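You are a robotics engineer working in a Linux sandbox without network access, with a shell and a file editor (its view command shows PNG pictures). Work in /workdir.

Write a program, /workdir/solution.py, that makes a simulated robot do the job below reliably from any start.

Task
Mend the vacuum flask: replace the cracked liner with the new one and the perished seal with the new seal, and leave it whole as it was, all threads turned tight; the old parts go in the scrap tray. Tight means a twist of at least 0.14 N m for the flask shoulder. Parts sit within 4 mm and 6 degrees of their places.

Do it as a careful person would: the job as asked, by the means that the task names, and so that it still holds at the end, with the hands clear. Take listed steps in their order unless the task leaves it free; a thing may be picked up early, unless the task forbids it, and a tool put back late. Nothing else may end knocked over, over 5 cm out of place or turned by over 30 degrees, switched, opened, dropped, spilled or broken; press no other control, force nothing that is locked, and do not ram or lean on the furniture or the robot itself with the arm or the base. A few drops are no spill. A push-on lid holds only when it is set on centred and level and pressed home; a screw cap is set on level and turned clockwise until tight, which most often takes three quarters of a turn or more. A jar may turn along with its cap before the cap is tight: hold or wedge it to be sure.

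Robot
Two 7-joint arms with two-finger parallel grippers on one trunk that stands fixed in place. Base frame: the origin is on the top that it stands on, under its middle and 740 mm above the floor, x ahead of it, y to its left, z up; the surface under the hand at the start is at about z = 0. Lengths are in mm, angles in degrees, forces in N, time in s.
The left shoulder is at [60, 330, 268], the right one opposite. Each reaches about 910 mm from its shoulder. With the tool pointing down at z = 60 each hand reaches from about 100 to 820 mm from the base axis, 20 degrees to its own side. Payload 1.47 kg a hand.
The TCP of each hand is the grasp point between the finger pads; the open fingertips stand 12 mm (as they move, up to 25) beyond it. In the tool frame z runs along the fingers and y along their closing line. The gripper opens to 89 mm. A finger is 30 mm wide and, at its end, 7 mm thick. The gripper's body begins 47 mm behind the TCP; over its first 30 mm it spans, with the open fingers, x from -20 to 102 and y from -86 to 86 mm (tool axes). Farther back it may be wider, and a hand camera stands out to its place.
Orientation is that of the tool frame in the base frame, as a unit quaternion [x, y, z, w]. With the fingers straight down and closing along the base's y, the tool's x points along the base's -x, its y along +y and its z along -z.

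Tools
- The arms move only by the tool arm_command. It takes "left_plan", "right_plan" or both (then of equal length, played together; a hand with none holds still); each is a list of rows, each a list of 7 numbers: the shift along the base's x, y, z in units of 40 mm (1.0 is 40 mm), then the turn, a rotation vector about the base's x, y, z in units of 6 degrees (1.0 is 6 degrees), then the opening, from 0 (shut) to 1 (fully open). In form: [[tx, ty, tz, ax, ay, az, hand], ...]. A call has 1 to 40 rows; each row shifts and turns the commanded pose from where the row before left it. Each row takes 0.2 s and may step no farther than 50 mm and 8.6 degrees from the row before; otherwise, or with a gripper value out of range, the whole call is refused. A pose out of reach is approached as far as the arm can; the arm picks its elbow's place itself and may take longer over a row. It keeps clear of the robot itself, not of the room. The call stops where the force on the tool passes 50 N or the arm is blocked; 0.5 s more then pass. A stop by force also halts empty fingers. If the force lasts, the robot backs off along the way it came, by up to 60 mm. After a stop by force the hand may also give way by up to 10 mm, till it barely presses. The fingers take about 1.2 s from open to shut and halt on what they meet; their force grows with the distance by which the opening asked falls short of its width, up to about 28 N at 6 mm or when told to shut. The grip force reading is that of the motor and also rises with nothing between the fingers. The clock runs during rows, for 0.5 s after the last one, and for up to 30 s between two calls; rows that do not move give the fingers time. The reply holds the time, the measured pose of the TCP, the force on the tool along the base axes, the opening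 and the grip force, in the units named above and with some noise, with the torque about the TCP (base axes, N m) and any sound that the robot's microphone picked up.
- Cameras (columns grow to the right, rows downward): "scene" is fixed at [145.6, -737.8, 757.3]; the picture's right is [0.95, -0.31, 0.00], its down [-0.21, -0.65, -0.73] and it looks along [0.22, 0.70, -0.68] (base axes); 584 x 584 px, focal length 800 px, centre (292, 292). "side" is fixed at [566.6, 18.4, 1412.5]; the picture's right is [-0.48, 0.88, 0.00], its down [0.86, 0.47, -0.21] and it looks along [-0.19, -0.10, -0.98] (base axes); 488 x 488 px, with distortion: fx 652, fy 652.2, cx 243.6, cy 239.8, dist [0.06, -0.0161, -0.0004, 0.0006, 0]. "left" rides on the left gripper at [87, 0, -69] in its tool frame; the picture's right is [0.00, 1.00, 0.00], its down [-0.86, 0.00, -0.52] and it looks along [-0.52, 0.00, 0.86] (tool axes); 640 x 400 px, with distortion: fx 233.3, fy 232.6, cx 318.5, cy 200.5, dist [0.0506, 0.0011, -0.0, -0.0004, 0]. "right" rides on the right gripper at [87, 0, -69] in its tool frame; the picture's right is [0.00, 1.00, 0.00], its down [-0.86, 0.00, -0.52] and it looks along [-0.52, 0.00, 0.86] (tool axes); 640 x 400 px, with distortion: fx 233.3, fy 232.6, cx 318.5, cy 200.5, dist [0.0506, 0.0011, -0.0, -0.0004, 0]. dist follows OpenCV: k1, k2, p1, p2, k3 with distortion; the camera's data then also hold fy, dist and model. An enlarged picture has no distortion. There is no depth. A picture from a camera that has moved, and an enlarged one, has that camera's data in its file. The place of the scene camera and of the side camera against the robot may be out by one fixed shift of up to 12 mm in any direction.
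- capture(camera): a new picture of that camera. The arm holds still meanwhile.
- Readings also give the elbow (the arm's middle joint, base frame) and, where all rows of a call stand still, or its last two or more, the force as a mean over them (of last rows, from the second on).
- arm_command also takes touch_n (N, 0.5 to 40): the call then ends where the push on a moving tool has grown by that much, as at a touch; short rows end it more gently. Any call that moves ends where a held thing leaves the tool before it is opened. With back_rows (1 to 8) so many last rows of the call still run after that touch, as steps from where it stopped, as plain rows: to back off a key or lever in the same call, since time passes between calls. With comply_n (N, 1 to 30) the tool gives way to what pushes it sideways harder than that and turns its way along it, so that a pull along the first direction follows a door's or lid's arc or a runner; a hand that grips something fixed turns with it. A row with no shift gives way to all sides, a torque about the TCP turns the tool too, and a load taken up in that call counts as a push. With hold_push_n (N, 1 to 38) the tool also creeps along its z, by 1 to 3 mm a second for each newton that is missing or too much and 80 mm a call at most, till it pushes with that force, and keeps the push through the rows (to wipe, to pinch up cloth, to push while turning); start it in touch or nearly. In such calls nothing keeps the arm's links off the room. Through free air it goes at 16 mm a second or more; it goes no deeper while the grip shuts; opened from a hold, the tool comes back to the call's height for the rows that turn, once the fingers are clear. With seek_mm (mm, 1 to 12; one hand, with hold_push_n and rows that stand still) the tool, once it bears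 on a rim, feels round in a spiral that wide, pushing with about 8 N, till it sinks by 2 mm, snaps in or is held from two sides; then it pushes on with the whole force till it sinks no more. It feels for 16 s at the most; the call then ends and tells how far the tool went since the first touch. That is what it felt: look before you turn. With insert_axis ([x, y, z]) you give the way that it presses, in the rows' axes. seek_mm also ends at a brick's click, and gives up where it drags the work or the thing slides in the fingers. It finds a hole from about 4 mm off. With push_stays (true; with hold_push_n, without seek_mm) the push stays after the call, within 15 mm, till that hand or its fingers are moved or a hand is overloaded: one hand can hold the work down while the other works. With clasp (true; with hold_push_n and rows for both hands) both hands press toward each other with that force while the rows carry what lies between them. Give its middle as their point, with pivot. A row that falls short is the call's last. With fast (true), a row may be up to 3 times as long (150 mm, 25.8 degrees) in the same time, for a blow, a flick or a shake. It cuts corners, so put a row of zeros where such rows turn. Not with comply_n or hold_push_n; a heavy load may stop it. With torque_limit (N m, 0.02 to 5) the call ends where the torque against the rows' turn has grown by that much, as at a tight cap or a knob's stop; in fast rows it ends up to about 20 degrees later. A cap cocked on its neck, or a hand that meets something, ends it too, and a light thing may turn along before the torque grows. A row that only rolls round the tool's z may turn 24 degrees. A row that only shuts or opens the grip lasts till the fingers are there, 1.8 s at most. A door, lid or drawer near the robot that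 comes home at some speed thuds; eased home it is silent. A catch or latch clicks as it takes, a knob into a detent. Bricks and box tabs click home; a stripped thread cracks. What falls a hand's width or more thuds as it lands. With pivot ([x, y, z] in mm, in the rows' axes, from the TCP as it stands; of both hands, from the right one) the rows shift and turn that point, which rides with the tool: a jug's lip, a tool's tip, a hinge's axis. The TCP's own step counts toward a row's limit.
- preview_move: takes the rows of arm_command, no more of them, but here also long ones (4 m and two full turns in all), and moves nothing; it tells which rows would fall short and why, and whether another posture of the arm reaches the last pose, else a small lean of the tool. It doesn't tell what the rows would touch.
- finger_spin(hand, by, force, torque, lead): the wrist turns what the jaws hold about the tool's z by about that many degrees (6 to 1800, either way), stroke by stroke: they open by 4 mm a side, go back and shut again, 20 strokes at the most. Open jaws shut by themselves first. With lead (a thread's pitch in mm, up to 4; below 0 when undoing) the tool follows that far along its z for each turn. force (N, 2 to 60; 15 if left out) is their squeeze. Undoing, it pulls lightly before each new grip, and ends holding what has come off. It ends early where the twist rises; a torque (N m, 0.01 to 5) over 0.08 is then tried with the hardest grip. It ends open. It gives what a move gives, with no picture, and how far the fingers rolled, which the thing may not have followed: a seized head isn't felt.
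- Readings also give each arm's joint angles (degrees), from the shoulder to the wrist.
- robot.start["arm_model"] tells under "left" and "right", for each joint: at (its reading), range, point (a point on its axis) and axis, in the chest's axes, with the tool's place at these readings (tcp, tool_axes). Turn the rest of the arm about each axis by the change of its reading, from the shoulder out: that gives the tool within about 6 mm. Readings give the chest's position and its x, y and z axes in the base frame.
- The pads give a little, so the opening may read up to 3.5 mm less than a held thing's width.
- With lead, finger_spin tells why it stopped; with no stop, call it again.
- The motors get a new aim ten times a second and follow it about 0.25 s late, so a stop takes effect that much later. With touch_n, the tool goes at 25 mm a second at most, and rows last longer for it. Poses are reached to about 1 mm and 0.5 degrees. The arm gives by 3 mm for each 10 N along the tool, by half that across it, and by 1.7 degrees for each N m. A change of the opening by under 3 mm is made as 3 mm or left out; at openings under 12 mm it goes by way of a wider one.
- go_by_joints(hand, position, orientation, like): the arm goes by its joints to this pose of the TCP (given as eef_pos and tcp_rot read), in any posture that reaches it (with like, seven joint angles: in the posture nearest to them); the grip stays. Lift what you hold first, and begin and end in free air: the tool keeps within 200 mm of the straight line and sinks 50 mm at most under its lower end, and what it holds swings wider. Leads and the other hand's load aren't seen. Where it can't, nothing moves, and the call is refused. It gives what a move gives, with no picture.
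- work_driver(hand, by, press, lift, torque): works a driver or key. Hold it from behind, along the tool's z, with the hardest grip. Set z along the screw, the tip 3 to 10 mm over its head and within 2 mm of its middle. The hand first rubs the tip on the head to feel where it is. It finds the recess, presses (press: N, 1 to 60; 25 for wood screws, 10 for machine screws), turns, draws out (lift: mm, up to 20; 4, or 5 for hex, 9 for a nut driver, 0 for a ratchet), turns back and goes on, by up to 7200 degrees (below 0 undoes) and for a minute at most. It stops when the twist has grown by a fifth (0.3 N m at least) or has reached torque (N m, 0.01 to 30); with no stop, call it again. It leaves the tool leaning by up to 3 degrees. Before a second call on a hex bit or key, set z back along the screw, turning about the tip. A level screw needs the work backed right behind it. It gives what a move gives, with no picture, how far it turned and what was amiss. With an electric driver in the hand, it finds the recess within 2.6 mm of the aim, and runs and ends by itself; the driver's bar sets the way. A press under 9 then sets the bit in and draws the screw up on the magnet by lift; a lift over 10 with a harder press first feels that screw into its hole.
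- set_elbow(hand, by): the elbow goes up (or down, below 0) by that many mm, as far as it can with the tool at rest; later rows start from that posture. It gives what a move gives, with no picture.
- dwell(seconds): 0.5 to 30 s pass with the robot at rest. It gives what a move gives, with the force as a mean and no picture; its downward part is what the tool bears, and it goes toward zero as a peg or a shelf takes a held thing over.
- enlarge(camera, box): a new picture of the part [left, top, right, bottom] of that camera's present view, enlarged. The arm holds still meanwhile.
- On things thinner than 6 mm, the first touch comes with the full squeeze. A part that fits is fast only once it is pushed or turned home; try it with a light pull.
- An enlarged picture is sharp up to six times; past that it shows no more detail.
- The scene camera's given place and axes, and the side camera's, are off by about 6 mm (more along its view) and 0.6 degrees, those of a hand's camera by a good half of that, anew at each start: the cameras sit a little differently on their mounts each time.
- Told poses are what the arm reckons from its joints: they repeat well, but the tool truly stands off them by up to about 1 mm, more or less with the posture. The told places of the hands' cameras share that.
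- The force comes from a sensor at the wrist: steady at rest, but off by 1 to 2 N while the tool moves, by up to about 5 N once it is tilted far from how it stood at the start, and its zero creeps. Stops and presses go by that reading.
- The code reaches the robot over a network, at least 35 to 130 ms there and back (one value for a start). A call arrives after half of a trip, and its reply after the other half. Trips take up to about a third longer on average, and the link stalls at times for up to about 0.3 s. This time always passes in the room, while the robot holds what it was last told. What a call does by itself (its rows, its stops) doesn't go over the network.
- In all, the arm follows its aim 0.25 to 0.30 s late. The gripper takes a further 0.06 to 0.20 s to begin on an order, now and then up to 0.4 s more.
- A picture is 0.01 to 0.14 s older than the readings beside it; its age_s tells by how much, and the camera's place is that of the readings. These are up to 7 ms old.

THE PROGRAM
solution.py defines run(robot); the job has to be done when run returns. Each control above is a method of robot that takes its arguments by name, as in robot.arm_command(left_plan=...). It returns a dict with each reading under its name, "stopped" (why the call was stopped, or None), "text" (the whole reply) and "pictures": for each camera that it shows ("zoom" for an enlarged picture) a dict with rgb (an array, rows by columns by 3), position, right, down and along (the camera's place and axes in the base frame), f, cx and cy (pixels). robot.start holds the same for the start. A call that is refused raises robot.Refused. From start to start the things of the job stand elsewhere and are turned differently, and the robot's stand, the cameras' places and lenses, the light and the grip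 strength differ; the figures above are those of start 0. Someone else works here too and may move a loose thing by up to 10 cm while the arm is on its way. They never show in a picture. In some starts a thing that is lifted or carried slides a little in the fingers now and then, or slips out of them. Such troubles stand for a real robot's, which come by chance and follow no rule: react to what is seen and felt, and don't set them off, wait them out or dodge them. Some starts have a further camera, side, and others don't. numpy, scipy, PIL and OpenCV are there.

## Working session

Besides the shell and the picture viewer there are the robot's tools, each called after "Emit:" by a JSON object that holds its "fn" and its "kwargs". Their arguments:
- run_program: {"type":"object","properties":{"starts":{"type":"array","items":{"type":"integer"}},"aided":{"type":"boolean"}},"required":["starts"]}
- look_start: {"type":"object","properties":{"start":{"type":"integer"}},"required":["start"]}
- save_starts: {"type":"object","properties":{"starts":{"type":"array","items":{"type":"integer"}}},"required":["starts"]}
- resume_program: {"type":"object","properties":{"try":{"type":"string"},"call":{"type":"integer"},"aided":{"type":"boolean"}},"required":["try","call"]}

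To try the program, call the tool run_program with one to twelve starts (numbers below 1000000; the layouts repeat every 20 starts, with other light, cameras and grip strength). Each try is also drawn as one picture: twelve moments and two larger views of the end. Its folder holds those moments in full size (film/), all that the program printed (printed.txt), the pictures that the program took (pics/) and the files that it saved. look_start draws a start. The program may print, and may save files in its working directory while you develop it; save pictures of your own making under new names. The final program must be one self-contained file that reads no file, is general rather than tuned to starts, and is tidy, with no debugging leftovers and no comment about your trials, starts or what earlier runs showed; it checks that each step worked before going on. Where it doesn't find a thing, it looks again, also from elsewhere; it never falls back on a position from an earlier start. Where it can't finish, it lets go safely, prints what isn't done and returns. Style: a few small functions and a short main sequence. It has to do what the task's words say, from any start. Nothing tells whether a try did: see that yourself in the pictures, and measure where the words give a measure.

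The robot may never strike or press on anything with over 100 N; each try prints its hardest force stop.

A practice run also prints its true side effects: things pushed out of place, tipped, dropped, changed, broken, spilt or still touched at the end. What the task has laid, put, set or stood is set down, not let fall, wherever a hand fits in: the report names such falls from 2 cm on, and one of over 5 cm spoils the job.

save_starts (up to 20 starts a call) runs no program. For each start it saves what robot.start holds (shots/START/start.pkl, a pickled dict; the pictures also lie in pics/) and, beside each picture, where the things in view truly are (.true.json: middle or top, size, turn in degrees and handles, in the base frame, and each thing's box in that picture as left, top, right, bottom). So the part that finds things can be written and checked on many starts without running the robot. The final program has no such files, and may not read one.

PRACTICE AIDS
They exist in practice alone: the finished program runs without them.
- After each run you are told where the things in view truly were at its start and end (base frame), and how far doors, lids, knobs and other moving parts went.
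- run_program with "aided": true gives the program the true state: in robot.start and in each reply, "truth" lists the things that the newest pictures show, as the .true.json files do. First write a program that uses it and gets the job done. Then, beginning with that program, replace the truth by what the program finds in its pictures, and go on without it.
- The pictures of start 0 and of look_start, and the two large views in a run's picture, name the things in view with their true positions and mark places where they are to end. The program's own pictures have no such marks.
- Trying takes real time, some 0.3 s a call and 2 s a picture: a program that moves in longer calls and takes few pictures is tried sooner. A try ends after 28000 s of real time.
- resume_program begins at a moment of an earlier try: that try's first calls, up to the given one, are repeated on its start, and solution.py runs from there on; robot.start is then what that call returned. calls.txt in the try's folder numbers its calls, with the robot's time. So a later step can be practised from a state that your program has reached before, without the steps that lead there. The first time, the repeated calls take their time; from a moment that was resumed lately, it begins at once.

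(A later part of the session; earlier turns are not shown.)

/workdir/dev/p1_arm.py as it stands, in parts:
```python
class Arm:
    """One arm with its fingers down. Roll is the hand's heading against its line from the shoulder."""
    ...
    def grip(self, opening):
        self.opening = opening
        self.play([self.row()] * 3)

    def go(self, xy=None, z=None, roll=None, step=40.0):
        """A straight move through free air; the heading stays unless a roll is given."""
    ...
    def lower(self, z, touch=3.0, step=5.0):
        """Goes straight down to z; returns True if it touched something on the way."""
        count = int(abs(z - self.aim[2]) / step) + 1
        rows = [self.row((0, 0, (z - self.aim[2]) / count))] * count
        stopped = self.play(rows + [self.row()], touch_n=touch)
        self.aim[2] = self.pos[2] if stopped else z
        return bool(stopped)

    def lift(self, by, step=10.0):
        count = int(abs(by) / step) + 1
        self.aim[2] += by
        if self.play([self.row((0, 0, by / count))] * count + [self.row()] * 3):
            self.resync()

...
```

View /workdir/v/a.png

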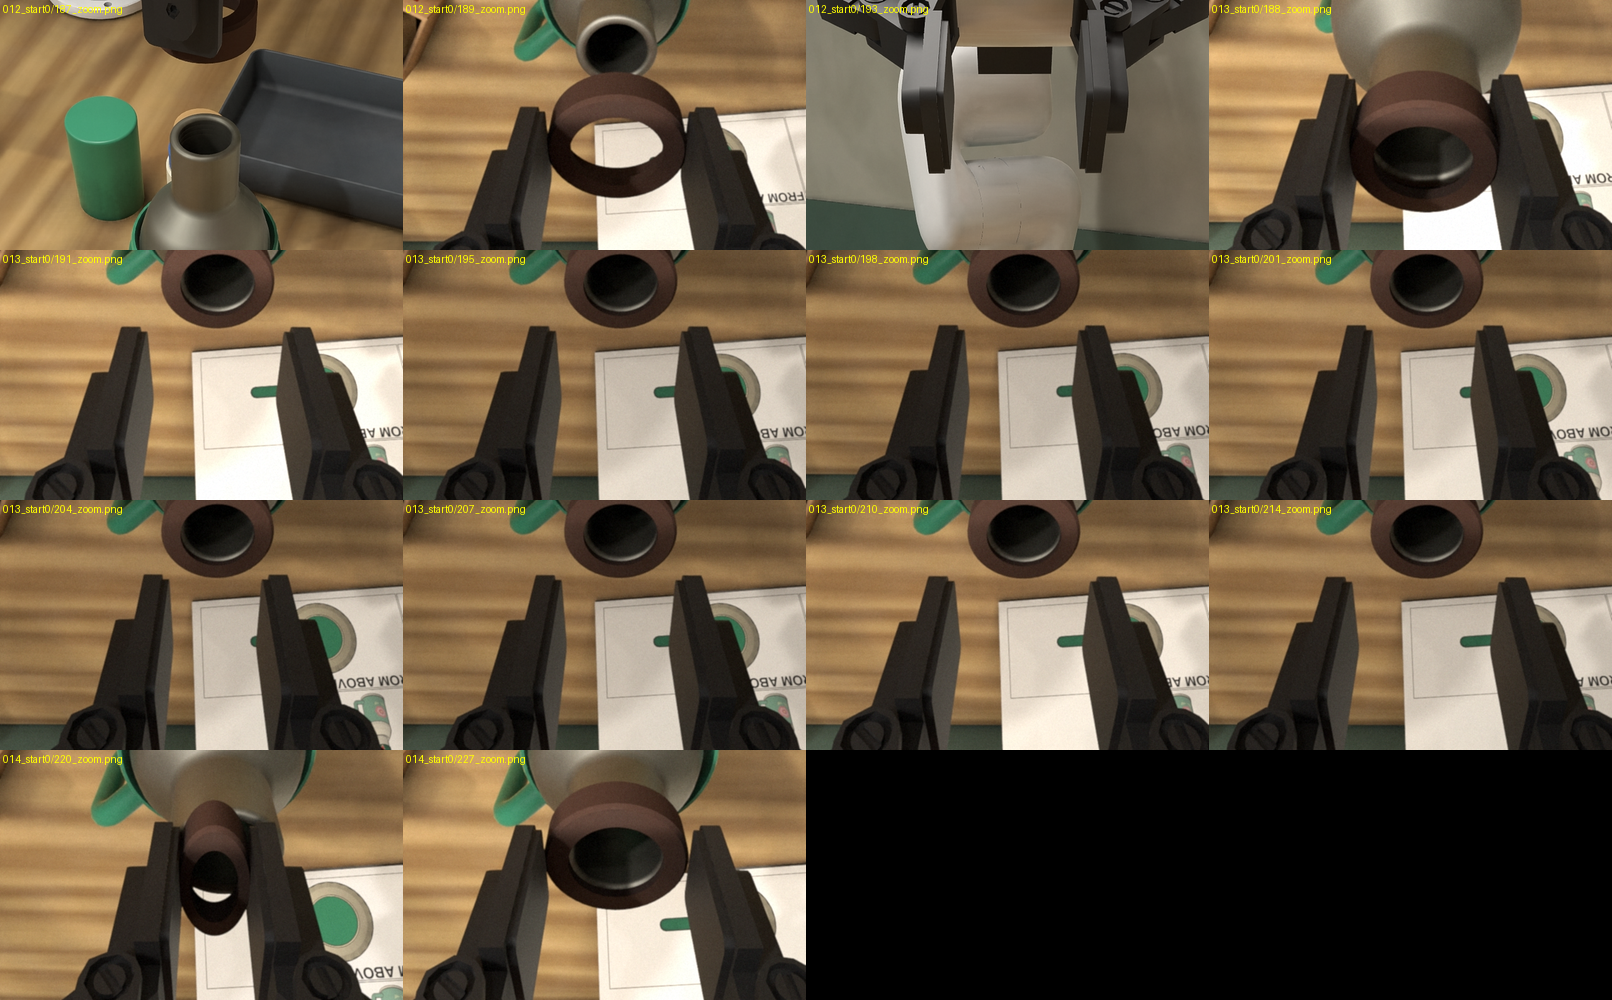

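```bash
cd /workdir; ls; ls dev; cat dev/p0_head.py dev/p1_arm.py
```

```text
dev
pics
runs
shots
solution.py
start0
v
b.sh
dbg.py
e1.py
e2.py
kin.py
lay.py
lib0.py
mont.py
p0_head.py
p1_arm.py
p3_job.py
show.sh
t1.py
t2.py
x.sh
"""Mend the vacuum flask: new liner, new seal, old parts into the scrap tray.

Lengths are in mm, angles in degrees, forces in N, twists in N m.
"""
from dataclasses import dataclass

import cv2
import numpy as np
from scipy import ndimage
from scipy.optimize import least_squares
from scipy.spatial.transform import Rotation

OPEN = 88.8          # the gripper's full opening
MAX_ROLL = 130.0     # how far the hand may turn from facing away from its shoulder
CLEAR_Z = 300.0      # empty fingers pass over everything on the table at this height


class Unfinished(Exception):
    """A step could not be done or confirmed."""


def wrap(angle):
    return (angle + 180.0) % 360.0 - 180.0


def unit(angle):
    angle = np.radians(angle)
    return np.stack([np.cos(angle), np.sin(angle)], axis=-1)


def fingers_down(heading):
    """Tool orientation with the fingers down and the camera sticking out toward heading."""
    return Rotation.from_euler("xz", [180.0, heading], degrees=True)


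class Arm:
    """One arm with its fingers down. Roll is the hand's heading against its line from the shoulder."""

    def __init__(self, robot, side):
        self.robot, self.side = robot, side
        self.base = np.array(robot.start["arm_model"][side]["point"][0][:2])
        self.opening = OPEN
        self.read(robot.start)
        self.resync()

    def read(self, reply):
        def get(name):
            return reply[f"{self.side}_{name}"]
        self.pos = np.array(get("eef_pos"), float)
        self.rot = Rotation.from_quat(get("tcp_rot"))
        self.push = reply.get(f"{self.side}_mean force", get("force"))[2]
        self.twist = get("moment")[2]
        self.width, self.squeeze = get("width"), get("grip_force")

    def bearing(self, xy):
        return np.degrees(np.arctan2(xy[1] - self.base[1], xy[0] - self.base[0]))

    @property
    def roll(self):
        x, y, _ = self.rot.apply([1, 0, 0])
        return wrap(np.degrees(np.arctan2(y, x)) - self.bearing(self.pos))

    def resync(self):
        """Takes the measured pose for the commanded one, as the robot does after a stop."""
        self.aim, self.aim_roll = self.pos.copy(), self.roll
        plumb = fingers_down(self.bearing(self.pos) + self.roll)
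        self.righting = (plumb * self.rot.inv()).as_rotvec(degrees=True)

    def reaches(self, xy, z):
        """Whether the hand gets there with its fingers down, neither cramped nor stretched."""
        farthest = np.sqrt(max(630.0 ** 2 - (z - 21.0) ** 2, 0.0)) + 76.0
        return 205.0 <= np.linalg.norm(xy - self.base) <= farthest

    def row(self, shift=(0, 0, 0), turn=(0, 0, 0)):
        return [*np.divide(shift, 40.0), *np.divide(turn, 6.0), min(self.opening / OPEN, 1.0)]

    def play(self, rows, **options):
        """Runs the rows; returns why they were stopped, or None."""
        for first in range(0, len(rows), 40):
            reply = self.robot.arm_command(**{f"{self.side}_plan": rows[first:first + 40]}, **options)
            self.read(reply)
            if reply["stopped"]:
                return reply["stopped"]
        return None

    def grip(self, opening):
        self.opening = opening
        self.play([self.row()] * 3)

    def go(self, xy=None, z=None, roll=None, step=40.0):
        """A straight move through free air; the heading stays unless a roll is given."""
        goal = np.r_[self.aim[:2] if xy is None else xy, self.aim[2] if z is None else z]
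        swept = self.bearing(goal) - self.bearing(self.aim)
        roll = self.aim_roll - swept if roll is None else roll
        shift, turn = goal - self.aim, roll + swept - self.aim_roll
        count = int(max(np.linalg.norm(shift) / step, abs(turn) / (8.4 if shift.any() else 23.0))) + 1
        rows = [self.row(turn=self.righting)] if self.righting.any() else []
        rows += [self.row(shift / count, (0, 0, turn / count))] * count
        stopped = self.play(rows + [self.row()])
        self.aim, self.aim_roll, self.righting = goal, roll, np.zeros(3)
        if stopped or np.linalg.norm(self.pos - goal) > 5.0:
            self.resync()
            raise Unfinished(f"the {self.side} hand was stopped on its way: {stopped}")

    def lower(self, z, touch=3.0, step=5.0):
        """Goes straight down to z; returns True if it touched something on the way."""
        count = int(abs(z - self.aim[2]) / step) + 1
        rows = [self.row((0, 0, (z - self.aim[2]) / count))] * count
        stopped = self.play(rows + [self.row()], touch_n=touch)
        self.aim[2] = self.pos[2] if stopped else z
        return bool(stopped)

    def lift(self, by, step=10.0):
        count = int(abs(by) / step) + 1
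        self.aim[2] += by
        if self.play([self.row((0, 0, by / count))] * count + [self.row()] * 3):
            self.resync()

    def turn_pressing(self, by, push, step=20.0, **options):
        """Turns (counter-clockwise from above) while pressing down; returns why it stopped."""
        count = int(abs(by) / step) + 1
        rows = [self.row()] * 4 + [self.row(turn=(0, 0, by / count))] * count
        stopped = self.play(rows, hold_push_n=push, **options)
        self.aim_roll += by
        if stopped:
            self.resync()
        return stopped

    def ease(self):
        """Stops pressing down."""
        self.play([self.row()] * 8, hold_push_n=1)
        self.aim[2] = self.pos[2]

    def swing(self, position, rot, joints):
        """Goes by the joints (given as for the right arm) to a pose in free air."""
        mirror = -1.0 if self.side == "left" else 1.0
        self.read(self.robot.go_by_joints(
            hand=self.side, position=[float(v) for v in position], orientation=list(rot.as_quat()),
            like=list(np.multiply(joints, [mirror, 1, mirror, 1, mirror, 1, mirror]))))
        self.aim, self.aim_roll, self.righting = np.array(position, float), 0.0, np.zeros(3)

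    def swing_over(self, xy, z):
        """Brings the hand over xy with the elbow straight above the line from the shoulder."""
        out, up = np.linalg.norm(xy - self.base) - 76.0, z - 21.0
        upper, fore, span = 297.7, 351.2, np.hypot(out, up)
        lean = np.arctan2(out, up) - np.arccos((upper**2 + span**2 - fore**2) / (2 * upper * span))
        bend = np.arccos((span**2 - upper**2 - fore**2) / (2 * upper * fore))
        lean, bend, bearing = np.degrees(lean) - 10.2, np.degrees(bend) + 22.9, self.bearing(xy)
        self.swing([*xy, z], fingers_down(bearing), [bearing, lean, 0, bend, 0, 180 - lean - bend, 0])

    def park(self):
        """Stands the arm up over its own foot, out of the other arm's way."""
        rot = fingers_down(0.0) * Rotation.from_euler("y", 40.0, degrees=True)
        self.swing([*(self.base + [360.0, 0.0]), 740.0], rot, [0, -12, 0, 52, 0, 100, 0])
```

```bash
cd /workdir; cat dev/p3_job.py; cat dev/dbg.py; cat dev/b.sh dev/x.sh dev/show.sh; cat dev/e2.py
```

```text
@dataclass(eq=False)
class Part:
    """A round, upright part: its shape, how it is gripped and where it stands now."""
    name: str
    height: float
    radius: float
    width: float         # between the fingers
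    depth: float         # of the grasp point under the part's top
    foot: float          # height of its underside
    xy: np.ndarray = None

    @property
    def top(self):
        return self.foot + self.height

    @property
    def grasp(self):
        return self.top - self.depth


class Job:
    def __init__(self, robot):
        self.right, self.left = Arm(robot, "right"), Arm(robot, "left")
        self.arm = self.right
        self.body = Part("flask body", 135, 47, 0, 0, 0)
        self.cover = Part("flask cover", 72, 30, 59, 25, 171)
        self.shoulder = Part("flask shoulder", 113, 47, 51, 38, 123)
        self.old_seal = Part("perished seal", 12, 22, 44, 9, 186)
        self.old_liner = Part("cracked liner", 185, 39, 36, 6, 10)
        self.new_seal = Part("new seal", 12, 22, 44, -13, 0)
        self.new_liner = Part("new liner", 185, 39, 36, 6, 4)
        self.parts = [self.body, self.cover, self.shoulder, self.old_seal, self.old_liner, self.new_seal, self.new_liner]
        self.held = None
        self.calibrated = set()

    # --- truth stand-ins -------------------------------------------------
    def survey(self):
        arm = self.arm
        self.left.park()
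        arm.swing_over(np.array([300., -250.]), 450)
        T = arm.robot.T
        for xy, roll in (((300, -250), 0), ((330, -250), 120), ((330, 50), 110), ((420, 50), 0)):
            arm.go(np.array(xy, float), 450, roll, step=48)
            arm.robot.tag = 'survey'
            arm.robot.capture(camera=arm.side)
        for part in self.parts:
            n = part.name if part in (self.new_seal, self.new_liner) else 'flask cover'
            part.xy = np.array(T[n]['centre'][:2], float)
        self.tray = np.array(arm.robot.tray[:2], float)
        self.clutter = np.zeros((280, 180), bool)
        self.clutter |= (GRID[..., 0] > self.tray[0] + 125) & (GRID[..., 1] > self.tray[1] - 380)
        t = T['flask body']
        self.clutter |= np.linalg.norm(GRID - self.body.xy - 80 * unit(t['yaw']), axis=-1) < 20

    def snap(self, part, tag, xyz=None):
        arm = self.arm
        arm.robot.tag = f'{tag}:{part.name}'
        pic = arm.robot.capture(camera=arm.side)['pictures'][arm.side]
        n = part.name
        T = arm.robot.T
        seen = n in arm.robot.now
        t = T[n]
        xy = np.array(t['centre'][:2], float)
        if part is self.body:
            xy -= 25.3 * unit(t['yaw'])
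        if xyz is None:
            xyz = np.r_[xy, part.top]
        d = xyz - pic['position']; dep = d @ pic['along']
        u = np.array([pic['cx'] + pic['f'] * (d @ pic['right']) / dep, pic['cy'] + pic['f'] * (d @ pic['down']) / dep])
        h = max(34, pic['f'] * ((50 if part is self.body else 30) + 14) / dep)
        lo = np.clip(u - [1.6 * h, h], 0, [640 - 3.2 * h, 400 - 2 * h])
        arm.robot.enlarge(camera=arm.side, box=[int(v) for v in (*lo, *(lo + [3.2 * h, 2 * h]))])
        return xy if seen else None

    def measure(self, part):
        return self.snap(part, 'look')

    def check_hold(self, part):
        arm = self.arm
        self.snap(part, 'held', arm.pos + [0, 0, part.depth])
        t = arm.robot.T[part.name]
        d = arm.rot.inv().apply(np.r_[t['centre'][:2], t['foot_top_z'][0] + part.height - part.depth] - arm.pos)
        print(f'   HOLD {part.name} off={np.round(d, 1)} tilt={t["tilt"]} w={arm.width} g={arm.squeeze} F={arm.push}')

    def calibrate(self, part):
        arm = self.arm
        self.calibrated.add(arm.side)
        rolls = self.free_rolls(part.xy)
        for roll, up, off in ((rolls[0], 60, 0), (0.5 * (rolls[0] + rolls[-1]), 150, 50), (rolls[-1], 60, 0)):
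            arm.go(z=max(arm.aim[2], part.top + up))
            arm.go(part.xy - off * unit(arm.bearing(part.xy) + roll), part.top + up, roll)
            self.snap(part, 'cal')

    # --- room -------------------------------------------------------------
    def room(self, z, without=()):
        """Distance from each cell of the table to the nearest thing that stands higher than z."""
        taken = self.clutter.copy() if z < 260 else np.zeros_like(self.clutter)
        discs = [((0, 0), 45), (self.left.base, 65), (self.right.base, 65)]
        discs += [(p.xy, p.radius) for p in self.parts if p.top > z and p not in without and p is not self.held]
        for xy, radius in discs:
            taken |= np.linalg.norm(GRID - xy, axis=-1) < radius
        if z < 35:
            taken |= np.all(abs(GRID - self.tray) < [115, 75], axis=-1)
        return ndimage.distance_transform_edt(~taken) * CELL

    def roomiest_roll(self, xy, z):
        """The roll, near the present one, at which the hand has room with its grasp point there."""
        arm, rolls = self.arm, np.arange(-120, 121, 10)
        ahead = unit(arm.bearing(xy) + rolls)
        aside = ahead[:, ::-1] * [-1, 1]
        room = self.room(z + 40)
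        gaps = [at(room, xy + x * ahead + y * aside) for x, y in HAND_OUTLINE]
        return rolls[np.argmax(np.minimum(np.min(gaps, axis=0), 45) - 0.03 * abs(rolls))]

    def free_rolls(self, xy):
        """The longest run of rolls through which the hand's camera clears the mast."""
        rolls = np.arange(-MAX_ROLL, MAX_ROLL + 1, 5)
        runs, _ = ndimage.label(np.linalg.norm(xy + 100 * unit(self.arm.bearing(xy) + rolls), axis=-1) > 90)
        return rolls[runs == np.argmax(np.bincount(runs)[1:]) + 1]

    def parking_spot(self):
        """A bare spot near the flask with room all round for the hand."""
        room = self.room(0)
        outward = GRID - self.right.base
        far = np.linalg.norm(outward, axis=-1) + 1e-6
        wrist = at(self.room(170), GRID - 110 * outward / far[..., None])
        score = np.minimum(room, 115) + np.minimum(wrist, 60) - 0.1 * np.linalg.norm(GRID - self.body.xy, axis=-1)
        score[(far < 250) | (far > 580) | (GRID[..., 0] < 120) | (GRID[..., 1] < -520)] = -np.inf
        best = np.unravel_index(np.argmax(score), score.shape)
        print('   spot', GRID[best], 'room', room[best], wrist[best])
        return GRID[best]

    # --- handling ---------------------------------------------------------
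    def use_arm_for(self, *places):
        """Makes an arm that reaches all these (xy, z) places the working one."""
        able = [arm for arm in (self.right, self.left) if all(arm.reaches(*place) for place in places)]
        if not able:
            raise Unfinished("no arm reaches the parts")
        if able[0] is not self.arm:
            self.arm.go(z=CLEAR_Z + 60)
            self.arm.park()
            self.arm = able[0]
            self.arm.swing_over(places[0][0], CLEAR_Z + 60)

    def travel(self, xy, z, roll):
        """Up until fingers and load clear what stands on the way, across, and down to z."""
        arm = self.arm
        hang = 25 if self.held is None else max(25, self.held.height - self.held.depth)
        way = np.linspace(arm.pos[:2], xy, 30)
        tops = [p.top for p in self.parts if p is not self.held and np.linalg.norm(way - p.xy, axis=-1).min() < p.radius + 110]
        high = max(z, max(tops + [50]) + hang + 15)
        if np.linalg.norm(arm.pos[:2] - xy) > 8:
            if arm.aim[2] < high - 2:
                arm.go(z=high, step=30)
            arm.go(xy, high, roll, step=35)
        arm.go(xy, z, roll, step=30)

    def find(self, part):
        """Hovers over the part and measures where it stands."""
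        arm = self.arm
        for _ in range(4):
            self.travel(part.xy, part.top + 60, self.roomiest_roll(part.xy, part.grasp))
            if arm.side not in self.calibrated:
                self.calibrate(part)
                continue
            xy = self.measure(part)
            if xy is None:
                raise Unfinished(f"the {part.name} was not found")
            shift = xy - part.xy
            if np.linalg.norm(shift) > 3:
                print('   MOVED', part.name, shift)
            for other in self.parts:
                if other is not part and np.linalg.norm(other.xy - part.xy) < 15:
                    other.xy = other.xy + shift
            part.xy = xy
            if np.linalg.norm(shift) < 12:
                return
        raise Unfinished(f"the {part.name} was not found")

    def straddle(self, part):
        """Brings the open fingers down on both sides of the part."""
        arm = self.arm
        for _ in range(4):
            arm.opening = OPEN
            self.find(part)
            arm.opening = part.width + 20
            arm.go(part.xy, part.top + 32)
            if not arm.lower(part.grasp):
                return
            arm.lift(30)
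        raise Unfinished(f"the fingers could not get round the {part.name}")

    def take(self, part, squeeze_to=0.0):
        arm = self.arm
        for _ in range(4):
            self.straddle(part)
            arm.grip(squeeze_to)
            if self.has(part):
                arm.lift(15, step=5)
            if self.has(part):
                self.held = part
                self.check_hold(part)
                return
            arm.grip(part.width + 20)
        raise Unfinished(f"the {part.name} could not be picked up")

    def has(self, part):
        if part.height < 20:
            self.peek()
            t = self.arm.robot.T[part.name]
            return np.linalg.norm(t['centre'] - self.arm.pos) < 22
        return abs(self.arm.width - part.width) < 4 and self.arm.squeeze > 8

    def carry(self, xy, foot, clear, roll=None):
        """Brings the held part over its goal, its underside just over the height clear."""
        part = self.held
        hang = part.height - part.depth
        self.travel(xy, clear + hang + 12, self.roomiest_roll(xy, foot + hang) if roll is None else roll)
        self.check_hold(part)
        if not self.has(part):
            raise Unfinished(f"the {part.name} was lost")

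    def seat(self, foot, touch=2.5):
        """Lowers the held part till it rests; returns how far over the height foot that is."""
        arm, part = self.arm, self.held
        z = foot + part.height - part.depth
        if not arm.lower(z + 6, touch):
            arm.lower(z - 10, touch, step=2)
        print('   seat', part.name, 'over by', round(arm.pos[2] - z, 1), 'F', arm.push)
        return arm.pos[2] - z

    def let_go(self, foot):
        arm, part = self.arm, self.held
        part.xy, part.foot, self.held = arm.pos[:2].copy(), foot, None
        arm.grip(part.width + 16)
        arm.go(z=part.top + 60, step=20)
        self.snap(part, 'put')

    def put(self, xy, foot, clear):
        self.carry(xy, foot, clear)
        self.seat(foot)
        self.let_go(foot)

    # --- steps ------------------------------------------------------------
    def take_cover_off(self):
        self.take(self.cover)
        self.arm.lift(65, step=15)
        self.put(self.parking_spot(), 0, 0)

    def regrip(self, z, roll):
        arm = self.arm
        arm.grip(self.shoulder.width + 12)
        arm.go(z=z)
        arm.go(roll=roll)
        arm.grip(0)

    def peek(self):
        self.arm.robot.tag = 'peek'
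        self.arm.robot.capture(camera=self.arm.side)

    def unscrew(self):
        arm, shoulder = self.arm, self.shoulder
        self.straddle(shoulder)
        rolls = self.free_rolls(shoulder.xy)
        turned = 0
        while turned < 1500:
            self.regrip(shoulder.grasp + turned * PITCH / 360, rolls[0])
            if turned == 0:
                arm.turn_pressing(16, 28, step=4)
                self.peek()
            stopped = arm.turn_pressing(rolls[-1] - arm.aim_roll, 16, step=16, torque_limit=0.08)
            turned += arm.aim_roll - rolls[0]
            print('   UNSCREW', turned, stopped)
            arm.ease()
            self.peek()
            if stopped or turned > 700:
                arm.lift(8, step=4)
                if arm.push > -2.4:
                    break
                arm.lower(arm.aim[2] - 12, touch=4.5, step=3)
        else:
            raise Unfinished("the shoulder did not come off")
        self.held = shoulder
        self.check_hold(shoulder)
        arm.lift(70, step=14)
        self.put(self.parking_spot(), 0, 0)

    def tray_spots(self):
        return self.tray + [45, -15], self.tray + [-50, -12]

    def scrap_seal(self):
        seal, spot = self.old_seal, self.tray_spots()[0]
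        self.use_arm_for((seal.xy, 260), (spot, 100))
        arm = self.arm
        opening = 41.7
        for _ in range(12):
            self.straddle(seal)
            empty = arm.push
            arm.grip(opening)
            arm.lift(4, step=2)
            print('   SEAL ask', opening, 'w', arm.width, 'g', arm.squeeze, 'F', arm.push - empty)
            if arm.squeeze > 10 or arm.push < empty - 1.2:
                arm.lift(-4, step=2)
                opening += 0.4
            else:
                arm.lift(30, step=6)
                print('   SEAL up w', arm.width, 'g', arm.squeeze, 'F', arm.push - empty)
                arm.grip(34)
                if self.has(seal):
                    break
                opening -= 0.3
            arm.grip(64)
        else:
            raise Unfinished("the perished seal did not come off")
        self.held = seal
        self.check_hold(seal)
        self.carry(spot, 4, 35)
        arm.lower(27, touch=1.5, step=4)
        self.let_go(4)

    def scrap_liner(self):
        liner, spot = self.old_liner, self.tray_spots()[1]
        self.use_arm_for((liner.xy, 330), (spot, 230))
        self.take(liner)
        self.arm.lift(125, step=15)
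        self.put(spot, 4, 35)

    def fit_liner(self):
        liner = self.new_liner
        self.use_arm_for((liner.xy, 260), (self.body.xy, 330))
        self.find(self.body)
        self.take(liner)
        self.arm.lift(45, step=15)
        self.put(self.body.xy, 10, 135)

    def fit_seal(self):
        seal = self.new_seal
        self.use_arm_for((seal.xy, 25), (self.body.xy, 260))
        self.find(self.new_liner)
        self.take(seal, 41.3)
        self.carry(self.new_liner.xy, 186, 195)
        self.seat(186, touch=1.0)
        self.let_go(186)

    def screw_on(self):
        shoulder = self.shoulder
        self.use_arm_for((shoulder.xy, 300), (self.body.xy, 300))
        arm = self.arm
        self.find(self.body)
        self.take(shoulder)
        rolls = self.free_rolls(self.body.xy)
        self.carry(self.body.xy, 129, 198, rolls[-1])
        self.seat(129)
        turned = 0
        for _ in range(8):
            start = arm.aim_roll
            stopped = arm.turn_pressing(rolls[0] - start, 16, step=12, torque_limit=0.08)
            turned += start - arm.aim_roll
            print('   SCREW', turned, arm.pos, arm.twist, stopped)
            if stopped:
                self.peek()
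                for _ in range(6):
                    stopped = arm.turn_pressing(-3, 28, step=1.5)
                    arm.play([arm.row()] * 3)
                    print('   TIGHT', arm.roll, arm.twist, arm.push)
                    if arm.twist > 0.22:
                        break
            arm.ease()
            self.peek()
            if arm.twist > 0.1 or turned > 800 or arm.aim_roll > rolls[0] + 1:
                break
            self.regrip(arm.aim[2], rolls[-1])
        self.let_go(123)

    def put_cover_on(self):
        self.find(self.shoulder)
        self.take(self.cover)
        self.put(self.shoulder.xy, 171, 236)

    def finish(self):
        self.arm.go(z=400)
        self.arm.robot.capture(camera=self.arm.side)


PITCH = 3.0
CELL = 5.0
GRID = np.stack(np.meshgrid(np.arange(-100, 800, CELL), np.arange(-750, 650, CELL)), axis=-1)
HAND_OUTLINE = [(102, 20), (102, -20), (70, 0), (0, 86), (0, -86), (25, 60), (25, -60), (-25, 60), (-25, -60), (-55, 0)]


def at(field, xy):
    """The values of a field over GRID at these points."""
    cell = np.clip(np.rint((xy - GRID[0, 0]) / CELL).astype(int), 0, np.array(field.shape[::-1]) - 1)
    return field[cell[..., 1], cell[..., 0]]


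def run(robot):
    job = Job(robot)
    for step in (job.survey, job.take_cover_off, job.unscrew, job.scrap_seal, job.scrap_liner,
                 job.fit_liner, job.fit_seal, job.screw_on, job.put_cover_on, job.finish):
        print('STEP', step.__name__)
        try:
            step()
        except Unfinished as why:
            print('Not done:', why)
            return


import pickle as _pk, time as _time
_run = run
class _Spy:
    def __init__(s, robot):
        s._r = robot; s.start = dict(robot.start); s.start.setdefault('arm_model', {'left': {'point': [[60., 330., 0]]}, 'right': {'point': [[60., -330., 0]]}}); s.Refused = robot.Refused; s.T = {}; s.tray = None; s.now = set(); s.tag = ''; s.log = []; s.n = 0; s.t0 = _time.time()
        s._truth(robot.start); s.last = robot.start
    def _truth(s, r):
        ts = [t for t in r.get('truth') or [] if 'centre' in t]
        for t in r.get('truth') or []:
            if t['name'] == 'scrap tray' and 'top' in t:
                if s.tray != t['top']: print('      T tray', t['top'], t['yaw'])
                s.tray = t['top']
        s.now = {t['name'] for t in ts}
        for t in ts:
            o = s.T.get(t['name'])
            if o is None or max(abs(a - b) for a, b in zip(o['centre'], t['centre'])) > 1.5 or abs(o['tilt'] - t['tilt']) > 1 or abs(wrap(o['yaw'] - t['yaw'])) > 2:
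                print('      T', t['name'], t['centre'], 'yaw', t['yaw'], 'tilt', t['tilt'], t['foot_top_z'])
            s.T[t['name']] = t
    def __getattr__(s, name):
        f = getattr(s._r, name)
        def g(**k):
            try:
                r = f(**k)
            except s.Refused as e:
                print('REFUSED', name, e); raise
            s.n += 1
            h = k.get('hand') or k.get('camera') or ('left' if 'left_plan' in k else 'right')
            if h not in ('left', 'right'): h = 'right'
            opts = {a: b for a, b in k.items() if not a.endswith('_plan') and a not in ('hand', 'camera', 'orientation', 'like', 'position')}
            rows = k.get(h + '_plan')
            if r.get('pictures'):
                p = list(r['pictures'].values())[0]
                s.log.append(dict(n=s.n, tag=s.tag, kind=name, side=h, pos=s.last[h + '_eef_pos'], rot=s.last[h + '_tcp_rot'], width=s.last[h + '_width'],
                                  pic={a: b for a, b in p.items() if a != 'rgb'}, truth=r.get('truth')))
                print(f"{s.n:4d} {h[0]} {name} {s.tag}")
                s._truth(r)
            elif h + '_eef_pos' in r:
                s.last = r
                x = Rotation.from_quat(r[h + '_tcp_rot']).apply([1, 0, 0])
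                print(f"{s.n:4d} {r['clock']:6.1f} {h[0]} {len(rows) if rows else name} {opts or ''} p={r[h + '_eef_pos']} h={np.degrees(np.arctan2(x[1], x[0])):.0f} F={r.get(h + '_mean force', r[h + '_force'])} M={r[h + '_moment']} w={r[h + '_width']} g={r[h + '_grip_force']} j={[round(v) for v in r[h + '_joint angles']]}" + (' STOP ' + r['stopped'][:110] if r['stopped'] else ''))
            extra = [l for l in r['text'].split('\n') if l.strip() and not l.startswith(('left_', 'right_', 'chest', 'clock', 'left joints', 'right joints', 'stopped in'))]
            if extra and not r.get('pictures'): print('      NOTE', extra)
            return r
        return g
def run(robot):
    np.set_printoptions(precision=1, suppress=True, linewidth=160)
    spy = _Spy(robot)
    try:
        _run(spy)
    finally:
        _pk.dump(spy.log, open('log.pkl', 'wb'))
        print('FINAL', {n: (t['centre'], t['yaw'], t['tilt']) for n, t in spy.T.items()})
        print('REAL', round(_time.time() - spy.t0))
#!/bin/bash
cd /workdir; cat dev/p0_head.py dev/p1_arm.py dev/p3_job.py dev/dbg.py > solution.py
#!/bin/bash
cd /workdir; cat dev/p0_head.py dev/p1_arm.py dev/p3_job.py ${1:-dev/e2.py} dev/dbg.py > solution.py
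#!/bin/bash
# show.sh [rundir] : printed text, montage of the non-start pictures
d=${1:-$(ls -d /workdir/runs/* | tail -1)}
echo $d
grep -v "^ *\[\"\(left\|right\) joints allow a turn about the tool's z of: [^\"]*\"\]$" $d/printed.txt | cut -c1-${W:-330}
tail -1 $d/calls.txt
def tr(arm,*names):
    arm.robot.capture(camera=arm.side)
    print('   >>',arm.pos,arm.width,arm.squeeze,[(n,arm.robot.T[n]['centre'],arm.robot.T[n]['size'],arm.robot.T[n]['foot_top_z'],arm.robot.T[n]['tilt'],arm.robot.T[n]['yaw']) for n in names if n in arm.robot.now])
def run(robot):
    arm=Arm(robot,'right'); arm.opening=64
    n='new seal'
    tr(arm,n)
    for ask,z in ((41.3,24.5),(40,24.5),(38,24.5),(35,25),(30,25)):
        c=np.array(robot.T[n]['centre'][:2],float)
        arm.go(c,40); arm.lower(z)
        arm.grip(ask)
        print('ASK',ask,arm.width,arm.squeeze)
        arm.lift(15,step=5); tr(arm,n)
        arm.lift(60,step=30); arm.lift(-60,step=30); robot.dwell(seconds=3); tr(arm,n)
        robot.enlarge(camera='right',box=[192,180,448,340])
        arm.lift(-12,step=4)
        arm.grip(64); tr(arm,n)
```

```bash
cd /workdir; cat > dev/e2.py <<'EOF'
def tr(arm,*names):
    arm.robot.capture(camera=arm.side)
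    print('   >>',arm.pos,arm.width,arm.squeeze,[(n,arm.robot.T[n]['centre'],arm.robot.T[n]['size'],arm.robot.T[n]['foot_top_z'],arm.robot.T[n]['tilt'],arm.robot.T[n]['yaw']) for n in names if n in arm.robot.now])
def run(robot):
    arm=Arm(robot,'right'); arm.opening=64
    n='new seal'
    tr(arm,n)
    for ask,z in ((0,25.5),(0,24),(41.5,23),(39,23)):
        c=np.array(robot.T[n]['centre'][:2],float)
        arm.go(c,40); arm.lower(z)
        arm.grip(ask)
        print('ASK',ask,arm.width,arm.squeeze)
        tr(arm,n)
        arm.lift(15,step=5); tr(arm,n)
        arm.lift(60,step=30); arm.lift(-60,step=30); robot.dwell(seconds=3); tr(arm,n)
        robot.enlarge(camera='right',box=[192,180,448,340])
        arm.lift(-12,step=4)
        arm.grip(64); tr(arm,n)
EOF
dev/x.sh
```

```text
(no output)
```

Emit:
{"fn": "resume_program", "kwargs": {"try": "021_start1", "call": 159, "aided": true}}

```text
start 1: the program ran to its end; ended at 313 s after 57 calls; force stops 0; side effects: none; picture: runs/023_start1/film.png
truly, at the start (base frame, mm): flask body middle [233.0, -90.0, 68.0], turned -86.0 degrees; new liner middle [427.0, -298.0, 96.0], turned -123.0 degrees; new seal middle [451.0, -11.0, 6.0], turned 118.0 degrees; flask cover middle [231.0, -65.0, 207.0], turned -86.0 degrees; flask shoulder middle [231.0, -65.0, 166.0], turned -86.0 degrees; scrap tray top [383.0, 250.0, 4.0], turned 90.0 degrees; liner carton middle [427.0, -298.0, 25.0], turned -123.0 degrees
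truly, at the end (base frame, mm): flask body middle [244.0, -84.0, 68.0], turned -64.0 degrees; new liner middle [235.0, -62.0, 103.0], turned -71.0 degrees; new seal middle [450.0, -8.0, 6.0], turned 114.0 degrees; pouring ring middle [382.0, -146.0, 88.0], turned 126.0 degrees; cork stopper middle [381.0, -146.0, 84.0], turned 127.0 degrees; flask cover middle [150.0, 75.0, 36.0], turned -136.0 degrees; flask shoulder middle [382.0, -146.0, 43.0], turned 126.0 degrees; cracked liner middle [334.0, 238.0, 97.0], turned -57.0 degrees; perished seal middle [431.0, 237.0, 10.0], turned -48.0 degrees; scrap tray top [383.0, 250.0, 4.0], turned 90.0 degrees; scrap tray middle [383.0, 250.0, 18.0], turned -90.0 degrees; liner carton middle [427.0, -298.0, 25.0], turned -123.0 degrees; flask leaflet middle [642.0, 250.0, 133.0], turned -98.0 degrees
.1, 0.2, 0.1] M=[-0.03, 0.01, 0.01] w=64.5 g=0.1 j=[58, 24, -18, 120, 12, 38, -128]
  45  296.9 r 5 {'touch_n': 3.0} p=[450.3, -8.4, 24.7] h=159 F=[-0.1, 0.2, 0.2] M=[-0.02, -0.02, 0.01] w=64.5 g=0.1 j=[57, 26, -17, 120, 13, 35, -129]
  46  299.3 r 3  p=[450.2, -8.5, 24.7] h=159 F=[-0.23, 0.15, 0.32] M=[-0.02, -0.04, 0.0] w=39.7 g=1.2 j=[57, 26, -17, 120, 13, 35, -129]
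ASK 39 39.7 1.2
  47 r capture 
   >> [450.2  -8.5  24.7] 39.7 1.2 [('new seal', [450.0, -8.0, 6.0], [44.0, 44.0, 12.0], [0.0, 12.0], 0, 114.0)]
  48  301.4 r 7  p=[450.0, -8.7, 39.7] h=159 F=[-0.15, 0.3, -0.09] M=[-0.05, -0.03, 0.0] w=39.9 g=1.5 j=[57, 24, -18, 120, 12, 37, -128]
  49 r capture 
      T new seal [450.0, -9.0, 14.0] yaw 114.0 tilt 0 [8.0, 20.0]
   >> [450.   -8.7  39.7] 39.9 1.5 [('new seal', [450.0, -9.0, 14.0], [44.0, 44.0, 12.0], [8.0, 20.0], 0, 114.0)]
  50  303.4 r 6  p=[450.2, -8.4, 99.8] h=159 F=[-0.1, 0.26, 0.25] M=[-0.06, 0.0, 0.01] w=39.3 g=0.1 j=[58, 17, -19, 118, 8, 45, -125]
  51  305.2 r 6  p=[450.5, -8.9, 39.6] h=159 F=[0.16, 0.31, 0.06] M=[-0.02, 0.02, 0.02] w=39.3 g=0.0 j=[58, 25, -19, 120, 13, 37, -129]
  52  308.8 r dwell {'seconds': 3} p=[450.5, -8.9, 39.7] h=159 F=[0.12, 0.23, 0.2] M=[-0.03, 0.01, 0.01] w=39.3 g=0.1 j=[58, 25, -19, 120, 13, 37, -129]
  53 r capture 
      T new seal [450.0, -9.0, 6.0] yaw 114.0 tilt 0 [0.0, 12.0]
   >> [450.5  -8.9  39.6] 39.3 0.0 [('new seal', [450.0, -9.0, 6.0], [44.0, 44.0, 12.0], [0.0, 12.0], 0, 114.0)]
  54 r enlarge 
  55  311.1 r 7  p=[450.9, -7.6, 34.7] h=159 F=[-5.03, -2.21, 13.79] M=[-0.3, 0.21, -0.07] w=40.7 g=3.5 j=[58, 26, -18, 120, 13, 37, -128]
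  56  313.1 r 3  p=[451.1, -7.4, 34.2] h=159 F=[-0.25, 0.04, 0.38] M=[0.0, -0.03, 0.01] w=64.5 g=0.1 j=[58, 26, -18, 119, 12, 37, -128]
  57 r capture 
   >> [451.1  -7.4  34.2] 64.5 0.1 [('new seal', [450.0, -8.0, 6.0], [44.0, 44.0, 12.0], [0.0, 12.0], 0, 114.0)]
FINAL {'flask body': ([244.0, -84.0, 68.0], -64.0, 0), 'new liner': ([235.0, -62.0, 103.0], -71.0, 0), 'new seal': ([450.0, -8.0, 6.0], 114.0, 0), 'pouring ring': ([382.0, -146.0, 88.0], 126.0, 0), 'cork stopper': ([381.0, -146.0, 84.0], 127.0, 0), 'flask cover': ([150.0, 75.0, 36.0], -136.0, 0), 'flask shoulder': ([382.0, -146.0, 43.0], 126.0, 0), 'cracked liner': ([334.0, 238.0, 97.0], -57.0, 0), 'perished seal': ([431.0, 237.0, 10.0], -48.0, 0), 'scrap tray': ([383.0, 250.0, 18.0], -90.0, 0), 'liner carton': ([427.0, -298.0, 25.0], -123.0, 0), 'flask leaflet': ([642.0, 250.0, 133.0], -98.0, 0)}
REAL 56
```

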